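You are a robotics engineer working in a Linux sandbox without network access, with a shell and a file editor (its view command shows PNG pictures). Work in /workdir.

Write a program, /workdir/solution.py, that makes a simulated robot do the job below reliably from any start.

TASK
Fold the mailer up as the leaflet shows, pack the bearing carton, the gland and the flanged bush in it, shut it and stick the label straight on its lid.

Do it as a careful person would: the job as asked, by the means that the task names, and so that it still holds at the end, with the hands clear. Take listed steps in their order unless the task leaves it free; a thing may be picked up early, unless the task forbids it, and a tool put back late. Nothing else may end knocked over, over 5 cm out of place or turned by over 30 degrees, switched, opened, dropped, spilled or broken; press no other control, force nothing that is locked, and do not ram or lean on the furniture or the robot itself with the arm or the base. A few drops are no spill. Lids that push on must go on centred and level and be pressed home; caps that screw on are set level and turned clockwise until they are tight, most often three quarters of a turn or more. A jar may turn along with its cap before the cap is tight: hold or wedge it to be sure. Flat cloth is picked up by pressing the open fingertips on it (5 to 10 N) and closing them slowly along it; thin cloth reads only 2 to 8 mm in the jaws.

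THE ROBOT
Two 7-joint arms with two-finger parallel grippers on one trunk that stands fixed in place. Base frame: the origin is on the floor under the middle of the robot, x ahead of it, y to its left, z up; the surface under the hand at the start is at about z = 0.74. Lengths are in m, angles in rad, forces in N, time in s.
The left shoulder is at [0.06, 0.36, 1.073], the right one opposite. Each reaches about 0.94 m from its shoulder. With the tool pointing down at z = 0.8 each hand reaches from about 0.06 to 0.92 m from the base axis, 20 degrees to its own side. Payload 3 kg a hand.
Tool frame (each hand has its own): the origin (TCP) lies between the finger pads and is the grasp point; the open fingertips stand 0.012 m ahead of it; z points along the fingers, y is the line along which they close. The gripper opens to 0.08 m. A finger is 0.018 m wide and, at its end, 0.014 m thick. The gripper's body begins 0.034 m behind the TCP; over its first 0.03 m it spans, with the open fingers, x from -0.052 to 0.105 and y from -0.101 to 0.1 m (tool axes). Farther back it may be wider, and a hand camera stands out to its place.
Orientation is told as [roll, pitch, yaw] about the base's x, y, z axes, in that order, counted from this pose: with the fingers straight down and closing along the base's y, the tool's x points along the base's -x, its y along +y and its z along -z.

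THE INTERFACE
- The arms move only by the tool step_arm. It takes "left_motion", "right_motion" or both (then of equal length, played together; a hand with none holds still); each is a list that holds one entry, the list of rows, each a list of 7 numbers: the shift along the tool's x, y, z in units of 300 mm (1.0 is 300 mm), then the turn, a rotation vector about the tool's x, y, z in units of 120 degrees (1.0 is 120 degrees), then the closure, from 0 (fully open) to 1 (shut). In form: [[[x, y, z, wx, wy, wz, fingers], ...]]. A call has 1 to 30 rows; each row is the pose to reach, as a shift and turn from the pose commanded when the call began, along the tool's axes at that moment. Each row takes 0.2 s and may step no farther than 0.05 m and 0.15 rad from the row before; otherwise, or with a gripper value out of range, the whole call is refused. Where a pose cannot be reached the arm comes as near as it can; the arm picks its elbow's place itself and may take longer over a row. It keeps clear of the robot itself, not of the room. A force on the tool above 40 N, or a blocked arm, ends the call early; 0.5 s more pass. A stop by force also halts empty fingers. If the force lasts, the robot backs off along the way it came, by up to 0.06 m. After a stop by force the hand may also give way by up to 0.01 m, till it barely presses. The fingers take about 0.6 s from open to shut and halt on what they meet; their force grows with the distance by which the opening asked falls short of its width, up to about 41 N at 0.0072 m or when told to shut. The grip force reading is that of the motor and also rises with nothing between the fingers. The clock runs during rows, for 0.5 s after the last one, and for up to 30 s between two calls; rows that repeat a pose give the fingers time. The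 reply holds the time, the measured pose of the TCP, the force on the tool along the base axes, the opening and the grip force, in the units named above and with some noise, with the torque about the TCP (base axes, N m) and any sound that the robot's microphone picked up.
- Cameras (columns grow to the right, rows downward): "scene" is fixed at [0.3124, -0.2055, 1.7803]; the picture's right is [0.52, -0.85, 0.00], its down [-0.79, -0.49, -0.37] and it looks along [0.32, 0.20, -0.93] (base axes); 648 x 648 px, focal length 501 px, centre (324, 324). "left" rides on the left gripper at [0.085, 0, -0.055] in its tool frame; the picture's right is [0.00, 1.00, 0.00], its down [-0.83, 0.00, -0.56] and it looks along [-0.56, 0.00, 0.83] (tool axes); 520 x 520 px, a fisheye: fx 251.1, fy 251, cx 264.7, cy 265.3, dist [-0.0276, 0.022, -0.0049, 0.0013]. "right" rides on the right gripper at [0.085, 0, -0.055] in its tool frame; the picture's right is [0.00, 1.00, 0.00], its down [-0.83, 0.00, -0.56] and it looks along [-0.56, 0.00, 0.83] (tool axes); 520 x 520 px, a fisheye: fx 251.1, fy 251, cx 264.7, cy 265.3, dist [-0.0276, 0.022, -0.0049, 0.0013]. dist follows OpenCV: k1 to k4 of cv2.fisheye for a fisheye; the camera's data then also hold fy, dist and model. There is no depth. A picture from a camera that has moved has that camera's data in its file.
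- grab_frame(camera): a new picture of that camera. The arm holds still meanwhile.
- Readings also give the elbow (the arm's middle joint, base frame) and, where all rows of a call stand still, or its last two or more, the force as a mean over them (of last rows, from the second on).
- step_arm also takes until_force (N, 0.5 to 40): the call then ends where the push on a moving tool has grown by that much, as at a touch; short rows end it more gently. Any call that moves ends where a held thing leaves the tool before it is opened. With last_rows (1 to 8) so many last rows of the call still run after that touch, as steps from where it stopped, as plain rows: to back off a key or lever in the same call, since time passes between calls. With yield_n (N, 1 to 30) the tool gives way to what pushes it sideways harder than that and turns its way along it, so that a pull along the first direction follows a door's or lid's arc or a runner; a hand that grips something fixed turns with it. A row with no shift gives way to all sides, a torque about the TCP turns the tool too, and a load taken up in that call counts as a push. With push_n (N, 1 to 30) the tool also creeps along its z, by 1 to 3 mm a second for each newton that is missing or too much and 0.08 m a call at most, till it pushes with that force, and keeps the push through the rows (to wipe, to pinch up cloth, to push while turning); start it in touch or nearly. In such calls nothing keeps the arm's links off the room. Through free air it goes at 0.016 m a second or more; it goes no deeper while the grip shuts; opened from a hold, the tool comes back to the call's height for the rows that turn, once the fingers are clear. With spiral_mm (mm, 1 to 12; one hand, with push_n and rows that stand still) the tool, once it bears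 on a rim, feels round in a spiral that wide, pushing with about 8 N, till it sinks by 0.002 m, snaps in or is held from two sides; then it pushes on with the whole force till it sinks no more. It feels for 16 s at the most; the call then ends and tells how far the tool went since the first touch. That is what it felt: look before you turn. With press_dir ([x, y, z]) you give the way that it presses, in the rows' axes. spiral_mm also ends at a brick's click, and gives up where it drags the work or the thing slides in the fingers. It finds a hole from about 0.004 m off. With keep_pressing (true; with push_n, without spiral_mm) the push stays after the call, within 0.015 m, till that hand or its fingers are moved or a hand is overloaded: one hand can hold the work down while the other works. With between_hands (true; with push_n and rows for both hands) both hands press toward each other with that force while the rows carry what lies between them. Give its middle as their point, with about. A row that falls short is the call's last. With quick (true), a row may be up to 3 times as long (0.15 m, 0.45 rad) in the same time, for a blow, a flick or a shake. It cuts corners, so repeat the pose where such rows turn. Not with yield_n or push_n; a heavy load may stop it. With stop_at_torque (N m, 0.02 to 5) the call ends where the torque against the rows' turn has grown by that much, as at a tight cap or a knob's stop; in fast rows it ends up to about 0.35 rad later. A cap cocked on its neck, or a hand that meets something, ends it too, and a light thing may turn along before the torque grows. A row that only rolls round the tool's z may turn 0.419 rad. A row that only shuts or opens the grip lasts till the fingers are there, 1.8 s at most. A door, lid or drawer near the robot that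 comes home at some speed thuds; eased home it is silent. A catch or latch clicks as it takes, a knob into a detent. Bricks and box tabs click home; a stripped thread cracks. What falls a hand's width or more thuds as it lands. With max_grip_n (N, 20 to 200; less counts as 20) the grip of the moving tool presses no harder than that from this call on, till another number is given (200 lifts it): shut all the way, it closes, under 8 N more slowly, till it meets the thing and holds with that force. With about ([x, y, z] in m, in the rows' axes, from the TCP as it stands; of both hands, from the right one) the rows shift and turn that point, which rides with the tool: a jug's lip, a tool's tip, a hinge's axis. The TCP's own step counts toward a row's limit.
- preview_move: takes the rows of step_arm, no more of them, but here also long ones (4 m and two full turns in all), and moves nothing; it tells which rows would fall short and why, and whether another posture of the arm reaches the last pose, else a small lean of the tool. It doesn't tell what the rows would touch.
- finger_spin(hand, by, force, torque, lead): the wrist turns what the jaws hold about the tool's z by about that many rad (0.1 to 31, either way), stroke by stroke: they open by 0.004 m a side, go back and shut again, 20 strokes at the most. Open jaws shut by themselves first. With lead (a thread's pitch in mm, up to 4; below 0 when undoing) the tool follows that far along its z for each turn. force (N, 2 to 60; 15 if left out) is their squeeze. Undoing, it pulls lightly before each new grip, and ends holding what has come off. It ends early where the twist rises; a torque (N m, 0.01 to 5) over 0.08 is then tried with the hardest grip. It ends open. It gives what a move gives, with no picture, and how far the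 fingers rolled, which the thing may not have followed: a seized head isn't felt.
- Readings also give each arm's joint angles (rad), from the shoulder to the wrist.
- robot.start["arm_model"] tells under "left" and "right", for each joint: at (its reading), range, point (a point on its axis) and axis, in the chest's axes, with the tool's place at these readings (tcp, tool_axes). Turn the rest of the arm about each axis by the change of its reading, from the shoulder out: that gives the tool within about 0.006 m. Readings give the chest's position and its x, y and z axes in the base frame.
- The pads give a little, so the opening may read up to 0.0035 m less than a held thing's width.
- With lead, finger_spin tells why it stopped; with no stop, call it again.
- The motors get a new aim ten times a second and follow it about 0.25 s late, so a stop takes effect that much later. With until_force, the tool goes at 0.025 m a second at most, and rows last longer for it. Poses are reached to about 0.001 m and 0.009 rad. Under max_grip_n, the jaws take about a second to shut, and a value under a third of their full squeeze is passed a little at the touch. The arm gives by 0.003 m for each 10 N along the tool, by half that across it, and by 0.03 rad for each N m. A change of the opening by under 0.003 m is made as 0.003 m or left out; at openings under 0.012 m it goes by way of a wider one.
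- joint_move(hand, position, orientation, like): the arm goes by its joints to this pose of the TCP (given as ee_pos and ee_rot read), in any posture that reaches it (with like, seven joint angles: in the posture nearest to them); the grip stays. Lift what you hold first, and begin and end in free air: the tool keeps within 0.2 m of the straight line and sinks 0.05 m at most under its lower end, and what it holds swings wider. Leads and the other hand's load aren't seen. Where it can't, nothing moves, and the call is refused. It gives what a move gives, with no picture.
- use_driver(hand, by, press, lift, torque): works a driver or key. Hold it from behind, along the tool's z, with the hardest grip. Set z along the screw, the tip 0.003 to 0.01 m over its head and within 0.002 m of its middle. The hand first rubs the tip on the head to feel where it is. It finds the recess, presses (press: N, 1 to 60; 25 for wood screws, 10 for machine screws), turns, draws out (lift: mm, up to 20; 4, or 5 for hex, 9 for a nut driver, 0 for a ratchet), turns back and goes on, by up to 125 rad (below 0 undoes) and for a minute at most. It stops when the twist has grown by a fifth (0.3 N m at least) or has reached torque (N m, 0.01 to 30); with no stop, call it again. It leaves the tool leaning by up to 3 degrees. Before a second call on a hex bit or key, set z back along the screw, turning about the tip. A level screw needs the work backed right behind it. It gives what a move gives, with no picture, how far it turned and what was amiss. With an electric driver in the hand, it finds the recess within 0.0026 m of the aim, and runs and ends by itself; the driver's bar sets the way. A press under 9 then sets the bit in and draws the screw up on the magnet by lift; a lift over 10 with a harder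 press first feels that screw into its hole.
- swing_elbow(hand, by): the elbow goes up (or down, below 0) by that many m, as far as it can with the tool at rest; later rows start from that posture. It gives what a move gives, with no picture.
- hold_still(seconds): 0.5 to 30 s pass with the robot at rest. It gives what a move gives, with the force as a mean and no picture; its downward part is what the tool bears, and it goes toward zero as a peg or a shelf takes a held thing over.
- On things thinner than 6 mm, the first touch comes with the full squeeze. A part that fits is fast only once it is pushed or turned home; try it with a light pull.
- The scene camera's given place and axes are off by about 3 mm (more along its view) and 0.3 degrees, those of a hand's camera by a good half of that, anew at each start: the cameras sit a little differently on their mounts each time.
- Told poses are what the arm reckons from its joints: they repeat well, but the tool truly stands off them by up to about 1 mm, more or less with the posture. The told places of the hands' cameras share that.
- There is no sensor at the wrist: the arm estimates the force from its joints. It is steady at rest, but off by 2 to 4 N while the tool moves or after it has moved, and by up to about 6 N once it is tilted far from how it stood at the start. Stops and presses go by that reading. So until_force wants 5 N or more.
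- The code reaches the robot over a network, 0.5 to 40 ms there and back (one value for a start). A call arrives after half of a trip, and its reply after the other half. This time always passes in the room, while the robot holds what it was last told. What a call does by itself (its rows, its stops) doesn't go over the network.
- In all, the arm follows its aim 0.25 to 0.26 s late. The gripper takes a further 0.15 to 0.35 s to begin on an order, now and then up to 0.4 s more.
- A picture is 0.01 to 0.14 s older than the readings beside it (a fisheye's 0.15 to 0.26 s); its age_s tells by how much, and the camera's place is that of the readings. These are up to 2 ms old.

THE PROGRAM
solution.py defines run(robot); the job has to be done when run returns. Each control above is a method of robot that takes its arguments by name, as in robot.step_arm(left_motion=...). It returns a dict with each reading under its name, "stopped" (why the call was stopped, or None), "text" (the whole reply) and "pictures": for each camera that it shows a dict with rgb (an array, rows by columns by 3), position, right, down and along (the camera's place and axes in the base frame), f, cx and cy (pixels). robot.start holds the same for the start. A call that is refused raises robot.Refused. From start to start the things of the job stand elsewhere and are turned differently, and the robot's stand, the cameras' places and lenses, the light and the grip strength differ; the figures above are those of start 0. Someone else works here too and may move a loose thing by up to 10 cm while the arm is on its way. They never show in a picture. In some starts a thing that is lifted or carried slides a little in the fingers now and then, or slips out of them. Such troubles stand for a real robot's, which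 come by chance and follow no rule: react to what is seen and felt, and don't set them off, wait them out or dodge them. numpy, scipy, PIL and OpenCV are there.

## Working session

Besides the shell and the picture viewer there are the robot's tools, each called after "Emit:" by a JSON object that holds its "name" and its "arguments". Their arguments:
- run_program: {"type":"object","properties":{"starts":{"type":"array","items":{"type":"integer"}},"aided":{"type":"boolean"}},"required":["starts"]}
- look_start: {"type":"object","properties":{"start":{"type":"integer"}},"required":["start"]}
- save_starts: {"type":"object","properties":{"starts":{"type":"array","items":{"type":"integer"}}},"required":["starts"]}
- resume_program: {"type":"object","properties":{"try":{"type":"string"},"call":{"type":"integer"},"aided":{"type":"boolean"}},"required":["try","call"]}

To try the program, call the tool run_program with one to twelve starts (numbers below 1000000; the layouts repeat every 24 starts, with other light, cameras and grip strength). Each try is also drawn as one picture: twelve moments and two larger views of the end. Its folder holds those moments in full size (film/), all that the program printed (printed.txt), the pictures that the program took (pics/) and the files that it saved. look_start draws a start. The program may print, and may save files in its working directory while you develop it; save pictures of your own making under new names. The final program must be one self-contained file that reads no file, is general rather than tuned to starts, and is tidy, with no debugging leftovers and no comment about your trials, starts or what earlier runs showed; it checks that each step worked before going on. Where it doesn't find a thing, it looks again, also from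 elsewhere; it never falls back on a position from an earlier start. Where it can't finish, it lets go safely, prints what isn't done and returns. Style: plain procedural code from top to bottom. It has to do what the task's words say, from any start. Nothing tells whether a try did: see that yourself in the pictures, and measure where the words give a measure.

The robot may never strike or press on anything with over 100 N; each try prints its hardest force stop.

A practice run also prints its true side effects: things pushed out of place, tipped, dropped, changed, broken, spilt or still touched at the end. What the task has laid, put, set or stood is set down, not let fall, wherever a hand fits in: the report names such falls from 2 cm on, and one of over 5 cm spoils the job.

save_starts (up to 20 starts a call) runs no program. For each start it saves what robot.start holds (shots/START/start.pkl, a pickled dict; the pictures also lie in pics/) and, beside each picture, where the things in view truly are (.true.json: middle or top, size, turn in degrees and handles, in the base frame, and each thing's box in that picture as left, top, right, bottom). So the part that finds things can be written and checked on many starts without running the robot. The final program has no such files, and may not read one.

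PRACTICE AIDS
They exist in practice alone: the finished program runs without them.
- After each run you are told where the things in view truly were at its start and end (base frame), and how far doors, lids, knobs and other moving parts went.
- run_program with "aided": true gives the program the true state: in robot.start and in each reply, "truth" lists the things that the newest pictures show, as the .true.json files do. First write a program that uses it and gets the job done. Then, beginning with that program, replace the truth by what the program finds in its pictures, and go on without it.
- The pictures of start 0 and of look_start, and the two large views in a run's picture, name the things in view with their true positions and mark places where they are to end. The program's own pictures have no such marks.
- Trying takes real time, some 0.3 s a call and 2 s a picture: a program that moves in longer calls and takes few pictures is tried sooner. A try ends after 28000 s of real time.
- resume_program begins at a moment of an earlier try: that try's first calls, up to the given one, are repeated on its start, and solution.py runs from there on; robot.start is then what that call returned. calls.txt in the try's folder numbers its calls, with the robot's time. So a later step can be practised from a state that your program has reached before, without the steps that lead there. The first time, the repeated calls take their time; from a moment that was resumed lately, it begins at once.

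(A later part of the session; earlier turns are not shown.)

```bash
cd /workdir && mkdir -p bak/c15 && cp src/*.py bak/c15/ && wc -l src/*.py && cat src/a_motion.py
```

```text
  269 src/a_motion.py
  406 src/a_see.py
  265 src/b_carry.py
  325 src/c_fold.py
  143 src/d_lid.py
  126 src/dbg.py
  138 src/e_label.py
    1 src/t1.py
    8 src/t2.py
   41 src/t3.py
   14 src/t4.py
    9 src/t5.py
   18 src/t6.py
   10 src/t7.py
   10 src/t8.py
    7 src/t9.py
 1790 total
import re
from itertools import product

import numpy as np
import cv2
from scipy.spatial.transform import Rotation as Rot

HANDS = ('left', 'right')
SIDE = {'left': -1, 'right': 1}
OTHER = {'left': 'right', 'right': 'left'}
TABLE = 0.74
UP = np.array([0.0, 0.0, 1.0])
DOWN_POSE = np.diag([-1.0, 1.0, -1.0])
TIP = 12.0          # mm from the TCP to the fingertips
HALF_FINGER = 8.8   # mm, half a finger's width
THICK_FINGER = 14.0
ELBOW_OUT = [-1.1, 0.8, 1.05, 1.9, -0.75, 1.1, 0.0]     # joint angles of either arm
S = {}


class Trouble(Exception):
    """A step that did not work."""


def check(condition, trouble):
    if not condition:
        raise Trouble(trouble)


# ---------------------------------------------------------------- geometry

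def sin(a):
    return np.sin(np.radians(a))


def cos(a):
    return np.cos(np.radians(a))


def wrap(a, period=360.0):
    return (a + period / 2) % period - period / 2


def turn(axis, degrees):
    return Rot.from_rotvec(np.asarray(axis, float) * np.radians(degrees)).as_matrix()


def heading(a):
    return np.array([cos(a), sin(a), 0.0])


def place(frame, point):
    """Base position of a point (mm) of a frame (x, y, yaw) that lies on the table."""
    return np.array([frame[0], frame[1], TABLE]) + np.asarray(point, float) @ turn(UP, frame[2]).T / 1000


def local(frame, position):
    return (np.asarray(position, float) - [frame[0], frame[1], TABLE]) @ turn(UP, frame[2]) * 1000


def tip_pose(frame, point, camera, out=0.0, lean=0.0, back=0.0, gap=0.0, depth=0.0):
    """A waypoint with the fingertips at a point of the frame, or `depth` mm beyond it.

    The hand's camera is on the side of the heading `camera`. The hand leans toward the heading `out`,
    and its axis lies `back` mm that way from the point.
    """
    way = heading(frame[2] + out)
    tilt = turn(np.cross(UP, way), lean)
    rotation = tilt @ turn(UP, frame[2] + camera + 180) @ DOWN_POSE
    return place(frame, point) + tilt @ (UP * (TIP - depth) + way * back) / 1000, rotation, gap


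# ---------------------------------------------------------------- moving

def note(reply):
    S['clicks'] += sum(line.count('click') for line in reply['text'].split('\n') if line.startswith('heard'))
    S['last'] = {**S['last'], **{k: v for k, v in reply.items() if k != 'pictures'}}
    return reply


def clicks():
    """How many clicks were heard since this was last asked."""
    count, S['clicks'] = S['clicks'], 0
    return count


def measured(hand):
    last = S['last']
    return np.array(last[hand + '_ee_pos']), Rot.from_euler('xyz', last[hand + '_ee_rot']).as_matrix() @ DOWN_POSE


def opening(hand):
    return S['last'][hand + '_finger_gap'] * 1000


def adopt(hand):
    S['aim'][hand] = (*measured(hand), S['aim'][hand][2])
    S['unsure'].add(hand)


def begin(robot):
    S.update(robot=robot, last=dict(robot.start), aim={}, unsure=set(), clicks=0)
    for hand in HANDS:
        S['aim'][hand] = (*measured(hand), min(80.0, opening(hand)))


def rows_of(paths, step, swing):
    """Cuts the hands' waypoints (position, rotation, gap; None keeps a part) into rows of equal number."""
    now = {hand: S['aim'][hand] for hand in paths}
    rows = {hand: [] for hand in paths}
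    for waypoints in zip(*paths.values()):
        goal = {hand: tuple(old if new is None else new for old, new in zip(now[hand], waypoint))
                for hand, waypoint in zip(paths, waypoints)}
        spin = {hand: Rot.from_matrix(now[hand][1].T @ goal[hand][1]).as_rotvec() for hand in paths}
        count = max(max(np.linalg.norm(goal[hand][0] - now[hand][0]) * 1000 / step,
                        np.degrees(np.linalg.norm(spin[hand])) / swing) for hand in paths)
        count = max(1, int(np.ceil(count - 1e-6)))
        for hand in paths:
            (p0, r0, g0), (p1, _, g1) = now[hand], goal[hand]
            for t in np.arange(1, count + 1) / count:
                rows[hand].append((p0 + t * (p1 - p0), r0 @ Rot.from_rotvec(spin[hand] * t).as_matrix(), g0 + t * (g1 - g0)))
        now = goal
    return rows


def encode(origin, rows):
    p0, r0 = origin[:2]
    return [[[*map(float, r0.T @ (p - p0) / 0.3), *map(float, Rot.from_matrix(r0.T @ r).as_rotvec() / np.radians(120)),
              float(np.clip(1 - gap / 80, 0, 1))] for p, r, gap in rows]]


def holds_card(hand):
    return S['aim'][hand][2] == 0 and 1.5 < opening(hand) < 6


def play(paths, step=45.0, swing=8.0, again=2, **options):
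    """Moves the hands through their waypoints, at most `step` mm and `swing` degrees a row. Returns why it stopped, or None.

    It carries on where the fingers have only come off something, or a hand that pinches the card felt a jolt.
    """
    rows = rows_of(paths, step, swing)
    resting = {hand: [S['aim'][hand]] for hand in HANDS if hand not in paths}
    done, total = 0, len(rows[next(iter(paths))])
    while done < total:
        end = done + 1
        while end < min(total, done + 30) and all(
                np.abs(np.array(encode(S['aim'][hand], rows[hand][end:end + 1]))[0, 0, :6]).max() < 0.98 for hand in paths):
            end += 1
        motions = {hand + '_motion': encode(S['aim'][hand], rows[hand][done:end]) for hand in paths}
        reply = note(S['robot'].step_arm(**motions, **options))
        for hand in paths:
            S['aim'][hand] = rows[hand][end - 1]
        stop = reply['stopped'] or ('out of reach' if 'out of reach' in reply['text'] else None)
        if stop:
            report(stop, reply, options)
            for hand in HANDS if reply['stopped'] else paths:
                adopt(hand)
            where = re.search(r'row (\d+) \((left|right)', stop)
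            if not (again and where and ('left the tool' in stop or 'its limit' in stop and holds_card(where[2]))):
                return stop
            if resting and 'its limit' in stop:
                play(resting, 3, 2, 0)
            return play({hand: rows[hand][done + int(where[1]) - 1:] for hand in paths}, step, swing, again - 1, **options)
        done = end
    return None


def move_both(paths, **options):
    stop = play(paths, **options)
    if stop:
        raise Trouble('a move was stopped: %s' % stop)


def move(hand, *waypoints, **options):
    move_both({hand: waypoints}, **options)


def grip(hand, gap, rows=2, **options):
    move(hand, *[(None, None, gap)] * rows, **options)


def let_go(hand, gap):
    grip(hand, gap, 4)


def yaw_of(hand, position, rotation):
    """The hand's yaw (degrees), counted within what its last joint allows at that position."""
    tilt = np.cross(-rotation[:, 2], UP)
    size = np.linalg.norm(tilt)
    upright = turn(tilt / size, np.degrees(np.arctan2(size, -rotation[2, 2]))) @ rotation if size > 1e-6 else rotation
    middle = yaw_middle(hand, position)
    return middle + wrap(np.degrees(np.arctan2(-upright[1, 0], -upright[0, 0])) - middle)


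def from_shoulder(hand, position):
    """Level distance (m) and heading of a position from the hand's shoulder."""
    dx, dy = position[0] - 0.06, position[1] + 0.36 * SIDE[hand]
    return np.hypot(dx, dy), np.degrees(np.arctan2(dy, dx))


def yaw_middle(hand, position):
    return from_shoulder(hand, position)[1] + 45 * SIDE[hand]


def route(hand, goal, height):
    """Waypoints to a goal through free air: up to a height (mm, of the TCP), across, and down."""
    p0, r0, g0 = S['aim'][hand]
    p1, r1, g1 = goal
    z = TABLE + height / 1000
    y0, y1 = yaw_of(hand, p0, r0), yaw_of(hand, p1, r1)
    lean0, lean1 = (Rot.from_matrix(r @ (turn(UP, y) @ DOWN_POSE).T).as_rotvec() for r, y in ((r0, y0), (r1, y1)))
    a, b = (np.array([p[0], p[1], max(p[2], z)]) for p in (p0, p1))
    nearest = min(0.34, from_shoulder(hand, a)[0], from_shoulder(hand, b)[0])
    across = []
    for t in (1 / 3, 2 / 3, 1):
        reach, azimuth = from_shoulder(hand, a + t * (b - a))
        across.append((a + t * (b - a) + heading(azimuth) * max(0, nearest - reach),
                       Rot.from_rotvec(lean0 + t * (lean1 - lean0)).as_matrix() @ turn(UP, y0 + t * (y1 - y0)) @ DOWN_POSE, g1))
    return [(a, r0, g0)] + across + [goal]


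def go_by_joints(hand, goal):
    """Goes to a pose high over the table in a posture that keeps the elbow and the wrist away from the other arm."""
    note(S['robot'].joint_move(hand=hand, position=goal[0].tolist(), like=ELBOW_OUT,
                               orientation=Rot.from_matrix(goal[1] @ DOWN_POSE).as_euler('xyz').tolist()))
    adopt(hand)
    move(hand, goal)


def travel_both(goals, height=130):
    """Goes to poses in free air. After a stop, that is where the hand's aim is read anew."""
    stop = play({hand: route(hand, goal, height) for hand, goal in goals.items()})
    check(stop in (None, 'out of reach'), 'a move was stopped: %s' % stop)
    for hand, goal in goals.items():
        if stop and play({hand: route(hand, goal, height)}):
            play({hand: [raised(S['aim'][hand], 100)]}); log('POSTURE', hand)
            go_by_joints(hand, raised(goal, max(0, 280 - 1000 * (goal[0][2] - TABLE))))
            move(hand, goal)
    for hand in S['unsure'] & set(goals):
        adopt(hand)
        move(hand, goals[hand])
        S['unsure'].discard(hand)


def travel(hand, goal, height=130):
    travel_both({hand: goal}, height)


def raised(waypoint, mm):
    return waypoint[0] + UP * mm / 1000, waypoint[1], waypoint[2]


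def back_off(hand):
    """Opens the fingers a little, and draws the hand back along them and up."""
    adopt(hand)
    position, rotation, _ = S['aim'][hand]
    clear = position - 0.04 * rotation[:, 2]
    play({hand: [(None, None, min(80, opening(hand) + 14))] * 4 + [(clear, None, None), (clear + 0.06 * UP, None, None)]}, step=15)


def attempt(step, frame, hand):
    """Does a step with one hand. If that is stopped, the hand backs off and the other one takes its place again."""
    hold = S['aim'][OTHER[hand]]
    try:
        step(frame, hand)
    except Trouble as trouble:
        print('Backing off, as %s.' % trouble); log('ATTEMPT', step.__name__, trouble)
        back_off(hand)
        play({OTHER[hand]: [hold]}, 12, 3)
```

```bash
cd /workdir && cat src/b_carry.py
```

```text
# ---------------------------------------------------------------- the flat blank and its surroundings

TURN_POINT = np.array([0.0, 55.0, 0.0])     # middle of the smallest circle round the blank
TRUNK_EDGE = 0.17
PART_RADIUS = {'bearing carton': 36, 'gland': 21, 'flanged bush': 19}
PART_WIDTH = {'bearing carton': 50, 'gland': 36, 'flanged bush': 38}
PART_PERIOD = {'bearing carton': 90, 'gland': 60, 'flanged bush': 30}
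GRASP_HEIGHT = 7.0
HAND_BODY = np.array([(x, y, 0) for x in (-25, 25) for y in (-101, 0, 101)] + [(108, 0, 0), (-55, 0, 0)])   # the camera is toward +x
UPRIGHT_REACH = 0.782
SLIDE_HEIGHT = 1.4
CORNERS = list(product((1, -1), ('front', 'back', 'notch'), (0, 90, 180, 270)))     # the side, the corner and the camera's heading
OPPOSITE_CORNERS = [(i, j) for (i, a), (j, b) in product(enumerate(CORNERS), repeat=2)
                    if a[0] != b[0] and {a[1], b[1]} in ({'front', 'back'}, {'notch'})]


def edge_frame():
    """Where the front wall stands out over the table's edge, as far as the robot's stand leaves room for a finger."""
    return S['edge'] + 0.1235 - np.clip(S['edge'] - TRUNK_EDGE - 0.02, 0.008, 0.018), 0.09, -90.0


def at_edge(frame, goal):
    """Whether a finger fits between the table's edge and the robot's stand under the front wall."""
    x = place(frame, (PINCH_X, -123.5, 0))[0]
    return max(TRUNK_EDGE + 0.018, S['edge'] - 0.03) < x < S['edge'] - 0.007 and apart(frame, goal) < 25


def work_frame():
    """Where the blank is folded: front wall toward the robot, clear of the leaflet, with room for a hand beside the feeder."""
    hand_room = [(x, y, 0) for x in (260, 310, 360) for y in range(-140, 141, 35)]

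    def cost(spot):
        room = free_room(place(spot, np.vstack([OUTLINE, hand_room])))
        return 20 * max(0, 16 - room) + 5000 * max(0, max(0.45, S['edge'] + 0.115) - spot[0]) + 1000 * abs(spot[0] - 0.48) + 700 * spot[1]
    return min([(x, y, -90.0) for x in np.arange(0.34, 0.64, 0.005) for y in np.arange(0.09, 0.28, 0.01)], key=cost)


def frames_between(a, b):
    """Frames from a (left out) to b, in short steps, turning about the blank's middle."""
    p, q = place(a, TURN_POINT), place(b, TURN_POINT)
    count = int(max(1, np.ceil(np.linalg.norm(q - p) / 0.015), np.ceil(abs(b[2] - a[2]) / 4)))
    return [about_middle(p + t * (q - p), a[2] + t * (b[2] - a[2])) for t in np.arange(1, count + 1) / count]


def near(frame, other):
    """The frame, with its yaw counted within half a turn of the other's."""
    return frame[0], frame[1], other[2] + wrap(frame[2] - other[2])


def way_to_work(frame):
    """Sideways first, and then away from the robot, so as to pass the leaflet."""
    beside = near((frame[0], *S['work'][1:]), frame)
    return frames_between(frame, beside) + frames_between(beside, near(S['work'], frame))


def about_middle(middle, yaw):
    return (*(middle[:2] - (turn(UP, yaw) @ TURN_POINT)[:2] / 1000), yaw)


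def on_table(frame, overhang):
    """The frame, moved back so that the blank overhangs the table's edge by no more than that: a whole flap would droop and catch."""
    return (frame[0] + max(0, S['edge'] - overhang - place(frame, OUTLINE)[:, 0].min()), *frame[1:])


def corner_point(side, corner, camera, play_mm):
    """The shut fingertips in an inside corner of the blank: beside the front ear or the back ear, or in the notch beside the lid."""
    wide, deep = (HALF_FINGER, THICK_FINGER) if camera % 180 == 0 else (THICK_FINGER, HALF_FINGER)
    x, y = {'front': (150.2 + wide + play_mm, -59 - deep - play_mm), 'back': (150.2 + wide + play_mm, 59 + deep + play_mm),
            'notch': (93.5 + 2 * deep + wide + 2 * play_mm, 120 + deep + play_mm)}[corner]
    return np.array([side * x, y, 0])


def corner_pose(frame, hand, corner, play_mm=1.0, z=0.0):
    """A hand in a corner, leaning toward its shoulder where it would not reach that far upright."""
    point = corner_point(*corner, play_mm)
    reach, azimuth = from_shoulder(hand, place(frame, point))
    askew = wrap(azimuth - frame[2], 90)
    out, lean = azimuth + 180 - frame[2] - askew, np.clip((reach - UPRIGHT_REACH) / 0.0031 / cos(askew), 0, 23)
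    low_edge = sin(lean) * (HALF_FINGER * abs(cos(out - corner[2])) + THICK_FINGER * abs(sin(out - corner[2])))
    return tip_pose(frame, point + UP * (z + low_edge), corner[2], out, lean)


def strokes_of(way):
    """Cuts a way into strokes (frames, the hands' opposite corners), each as long as one hold allows, and tells how awkward they are."""
    hands = np.array([[corner_point(*corner, 4), *(corner_point(*corner, 4) + HAND_BODY @ turn(UP, corner[2]).T)] for corner in CORNERS])
    points = np.array([place(frame, hands) for frame in way])
    tips, roomy = points[:, :, 0].T, S['room'][map_cells(points)].min(axis=2).T > 8
    yaws = np.array([[frame[2] + camera + 180 for frame in way] for *_, camera in CORNERS])
    picks = dict(zip(HANDS, np.array(OPPOSITE_CORNERS).T))
    strains, elbow_room = 0, 0
    for hand, own in picks.items():
        reach, azimuth = from_shoulder(hand, tips)
        possible = roomy & (np.abs(wrap(yaws - yaw_middle(hand, tips))) < 145) & (reach > 0.325) & (reach < UPRIGHT_REACH + 0.05)
        strains += np.where(possible, np.abs(wrap(yaws)) / 900 + 60 * np.maximum(0, reach - UPRIGHT_REACH), np.inf)[own]
        other = picks[OTHER[hand]]
        elbow_room = np.maximum(elbow_room, reach[other] * sin(azimuth[other] - azimuth[own]) * SIDE[hand])
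    strains += np.where(elbow_room > 0.13, 30 * np.maximum(0, 0.2 - elbow_room), np.inf)
    strokes, cost, at = [], 0.0, 0
    while at < len(way) - 1:
        totals = np.cumsum(strains[:, at:], axis=1)
        count = np.isfinite(totals).sum(axis=1).max()
        if count < 2:
            return strokes, np.inf
        best = totals[:, count - 1].argmin()
        strokes.append((way[at:at + count], {hand: CORNERS[own[best]] for hand, own in picks.items()}))
        cost, at = cost + 6 + totals[best, count - 1], at + count - 1
    return strokes, cost


def ways_between(start, goal):
    """Ways that slide, turn and slide the blank to the goal, each with how far it lets the blank overhang."""
    twist = wrap(goal[2] - start[2])
    if apart(start, goal) < 45:
        return [([start] + frames_between(start, near(goal, start)), 0)]
    twists, ways = [twist, twist - np.copysign(360, twist)][:1 + (abs(twist) > 140)], []
    for twist, overhang, aside, share in product(twists, (0, 0.016, 0.032), (-0.18, -0.13, -0.08, -0.04, 0, 0.04, 0.08), (0, 0.3, 0.6)):
        spot, end = place(goal, TURN_POINT) + (0, aside, 0), (*goal[:2], start[2] + twist)
        stops = [start] + [on_table(frame, overhang) for frame in (about_middle(spot, start[2] + share * twist), about_middle(spot, end[2]), end)]
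        way = [start] + [on_table(frame, overhang) for a, b in zip(stops, stops[1:]) for frame in frames_between(a, b)]
        way = [start] + [frame for a, b in zip(way, way[1:] + [end]) for frame in (frames_between(a, b) if apart(a, b) > 32 else [b])]
        ways.append((way, overhang))
    return ways


def plan_slide(start, goal):
    """The strokes along that way to the goal which keeps best clear and in reach."""
    plans = []
    for way, overhang in ways_between(start, goal):
        room = np.array([free_room(place(frame, OUTLINE)) for frame in way])
        tight = np.maximum(0, np.minimum(16, room[0] + 3 * np.arange(len(way))) - room)
        strokes, cost = strokes_of(way)
        plans.append((cost + (tight ** 2).sum() / 5 + 200 * overhang + 30 * max(0, max(frame[1] for frame in way) - goal[1]), strokes))
    cost, strokes = min(plans, key=lambda plan: plan[0]); log('plan %.1f' % cost, [len(frames) for frames, _ in strokes])
    check(np.isfinite(cost), 'the hands have no room to slide the mailer')
    return strokes


def slide_stroke(way, hold):
    """Takes the blank along a way, caged by the hands' fingertips, unless it has moved or a fingertip comes down on it."""
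    def poses(frames, play_mm, z=SLIDE_HEIGHT):
        return {hand: [corner_pose(frame, hand, hold[hand], play_mm, z) for frame in frames] for hand in HANDS}
    travel_both({hand: corner_pose(way[0], hand, hold[hand], 9, 110) for hand in HANDS}); log('hold', hold, len(way))
    if has_moved(*HANDS):
        return
    travel_both({hand: corner_pose(way[0], hand, hold[hand], 9, 10) for hand in HANDS}, 120)
    if not play(poses(way[:1], 9, 1), 3) and all(measured(hand)[0][2] - S['aim'][hand][0][2] < 0.0012 for hand in HANDS):
        st('down', way[0]); stop = play(poses(way[:1], 1), 3) or play(poses(way[1:], 1), 16, 4.5); st('slid', way[-1])
        S['frame'] = min(way, key=lambda frame: sum(np.linalg.norm(corner_pose(frame, hand, hold[hand])[0] - measured(hand)[0]) for hand in HANDS))
        if not stop:
            play(poses(way[-1:], 5), 3)
    move_both({hand: [raised(S['aim'][hand], 60)] for hand in HANDS})
    travel_both({hand: (*look_pose(square_to_robot(S['frame']), hand)[:2], 0) for hand in HANDS}, 130)
    see_mailer(HANDS)


# ---------------------------------------------------------------- the parts

def part_pose(position, z, grasp, gap):
    camera, lean = grasp
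    return tip_pose((position[0], position[1], 0), (0, 0, z), camera, camera + 180, lean, gap=gap)


def choose_grasp(name):
    """The heading of the hand's camera, and the lean that a part near the left shoulder calls for."""
    part = S['parts'][name]
    reach, azimuth = from_shoulder('left', part)

    def lean(camera):
        return max(0, 0.335 - reach) / 0.0036 / max(0.1, cos(camera - azimuth - 180))

    def cost(camera):
        fingers = [part[:2] + heading(camera + side)[:2] * 0.048 for side in (90, -90)]
        near = min([1000 * np.linalg.norm(finger - other[:2]) - PART_RADIUS[key]
                    for finger in fingers for key, other in S['parts'].items() if key != name] + [16])
        return abs(wrap(camera - azimuth - 180)) / 20 + max(0, lean(camera) - 30) - near - min(10, free_room(place((*part[:2], camera), HAND_BODY))) / 2
    camera = min((part[2] + turns for turns in range(0, 360, PART_PERIOD[name])), key=cost)
    return camera, min(38, lean(camera))


def holds_part(name):
    return 20 < opening('left') < PART_WIDTH[name] + 8


def pick_part(name):
    """Takes a part from the table with the left hand, after a last look at it. Returns the grasp."""
    for _ in range(6):
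        part, grasp = S['parts'][name], choose_grasp(name)
        travel('left', part_pose(part, 65, grasp, 80), 100)
        seen = see_part(name, take_pictures('left'))
        twist = wrap(seen[2] - part[2], PART_PERIOD[name])
        if np.hypot(seen[0] - part[0], seen[1] - part[1]) > 0.012 or abs(twist) > 12:
            continue
        grasp = (grasp[0] + twist, grasp[1])
        travel('left', part_pose(seen, 26, grasp, 80), 30)
        if not play({'left': [part_pose(seen, GRASP_HEIGHT, grasp, 80)]}, step=4):
            grip('left', 0, 3, max_grip_n=20); st('gripped ' + name, S['frame'], ['left'])
            if holds_part(name):
                return grasp
            let_go('left', 80)
        move('left', raised(S['aim']['left'], 55))
    raise Trouble('the %s could not be taken' % name)


def parking_spot(way, name):
    """None if the part is out of the blank's way and in easy reach, else the nearest free spot that is."""
    cage = [(x, y, 0) for x in (-175, 175) for y in (-90, 90, 140)]
    hand_room = [(x, y, 0) for x in (-260, -300, -340) for y in (-25, 15)] + [(-215, 85, 0), (-260, 85, 0)]
    swept = np.vstack([place(frame, np.vstack([OUTLINE, cage])) for frame in way] + [place(way[-1], hand_room)])[:, :2]

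    def clear(spot, margin):
        return (spot[1] > way[-1][1] + 0.22 and from_shoulder('left', spot)[0] > 0.316 + margin / 1000
                and 1000 * np.linalg.norm(swept - spot, axis=1).min() > PART_RADIUS[name] + margin)
    here = np.array(S['parts'][name][:2])
    if clear(here, 20):
        return None
    spots = [np.array([x, y]) for x in np.arange(S['edge'] + 0.06, 0.82, 0.02) for y in np.arange(0.3, 0.64, 0.02)]
    spots = [spot for spot in spots if free_room(spot) > 50 and free_room(spot + (0.06, 0)) > 50 and from_shoulder('left', spot)[0] < 0.76
             and all(np.linalg.norm(spot - other[:2]) > 0.085 for key, other in S['parts'].items() if key != name) and clear(spot, 34)]
    if not spots:
        raise Trouble('no free spot for the %s' % name)
    return min(spots, key=lambda spot: np.linalg.norm(spot - here))


def park_part(name, spot):
    before = pick_part(name)
    S['parts'][name] = (*spot, 0.0)
    grasp = (from_shoulder('left', spot)[1] + 180, before[1])
    travel('left', part_pose(spot, GRASP_HEIGHT + 10, grasp, 0), 42)
    if holds_part(name):
        play({'left': [part_pose(spot, GRASP_HEIGHT + 0.3, grasp, 0)]}, step=2.5); st('parked ' + name, S['frame'], ['left'])
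    let_go('left', 80)
    move('left', raised(S['aim']['left'], 60))
    see_part(name, take_pictures('left'))


def clear_the_way(strokes):
    """Puts aside the parts that lie in the blank's way."""
    way = [frame for frames, _ in strokes for frame in frames]
    way += way_to_work(way[-1])
    for _ in range(9):
        spots = [(name, spot) for name in PART_HEIGHT for spot in [parking_spot(way, name)] if spot is not None]
        if not spots:
            return
        travel('right', rest_pose('right'), 200)
        park_part(*spots[0])
    raise Trouble('the parts could not be put aside')


def bring_to_edge():
    """Slides the blank till its front wall overhangs the table's edge."""
    goal, lag = edge_frame(), 0.002; log('edge %.3f' % S['edge'], 'work', np.round(S['work'], 3), 'from', np.round(S['frame'], 3))
    for _ in range(10):
        strokes = plan_slide(S['frame'], (goal[0] - lag, *goal[1:]))
        clear_the_way(strokes)
        for way, hold in strokes:
            if at_edge(S['frame'], goal) or apart(S['frame'], way[0]) > 20:
                break
            slide_stroke([near(S['frame'], way[0])] + way[1:], hold)
        if at_edge(S['frame'], goal):
            return
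        if apart(S['frame'], goal) < 15:
            lag += (place(S['frame'], (PINCH_X, -123.5, 0)) - place(goal, (PINCH_X, -123.5, 0)))[0]
    raise Trouble('the mailer did not come to the edge')
```

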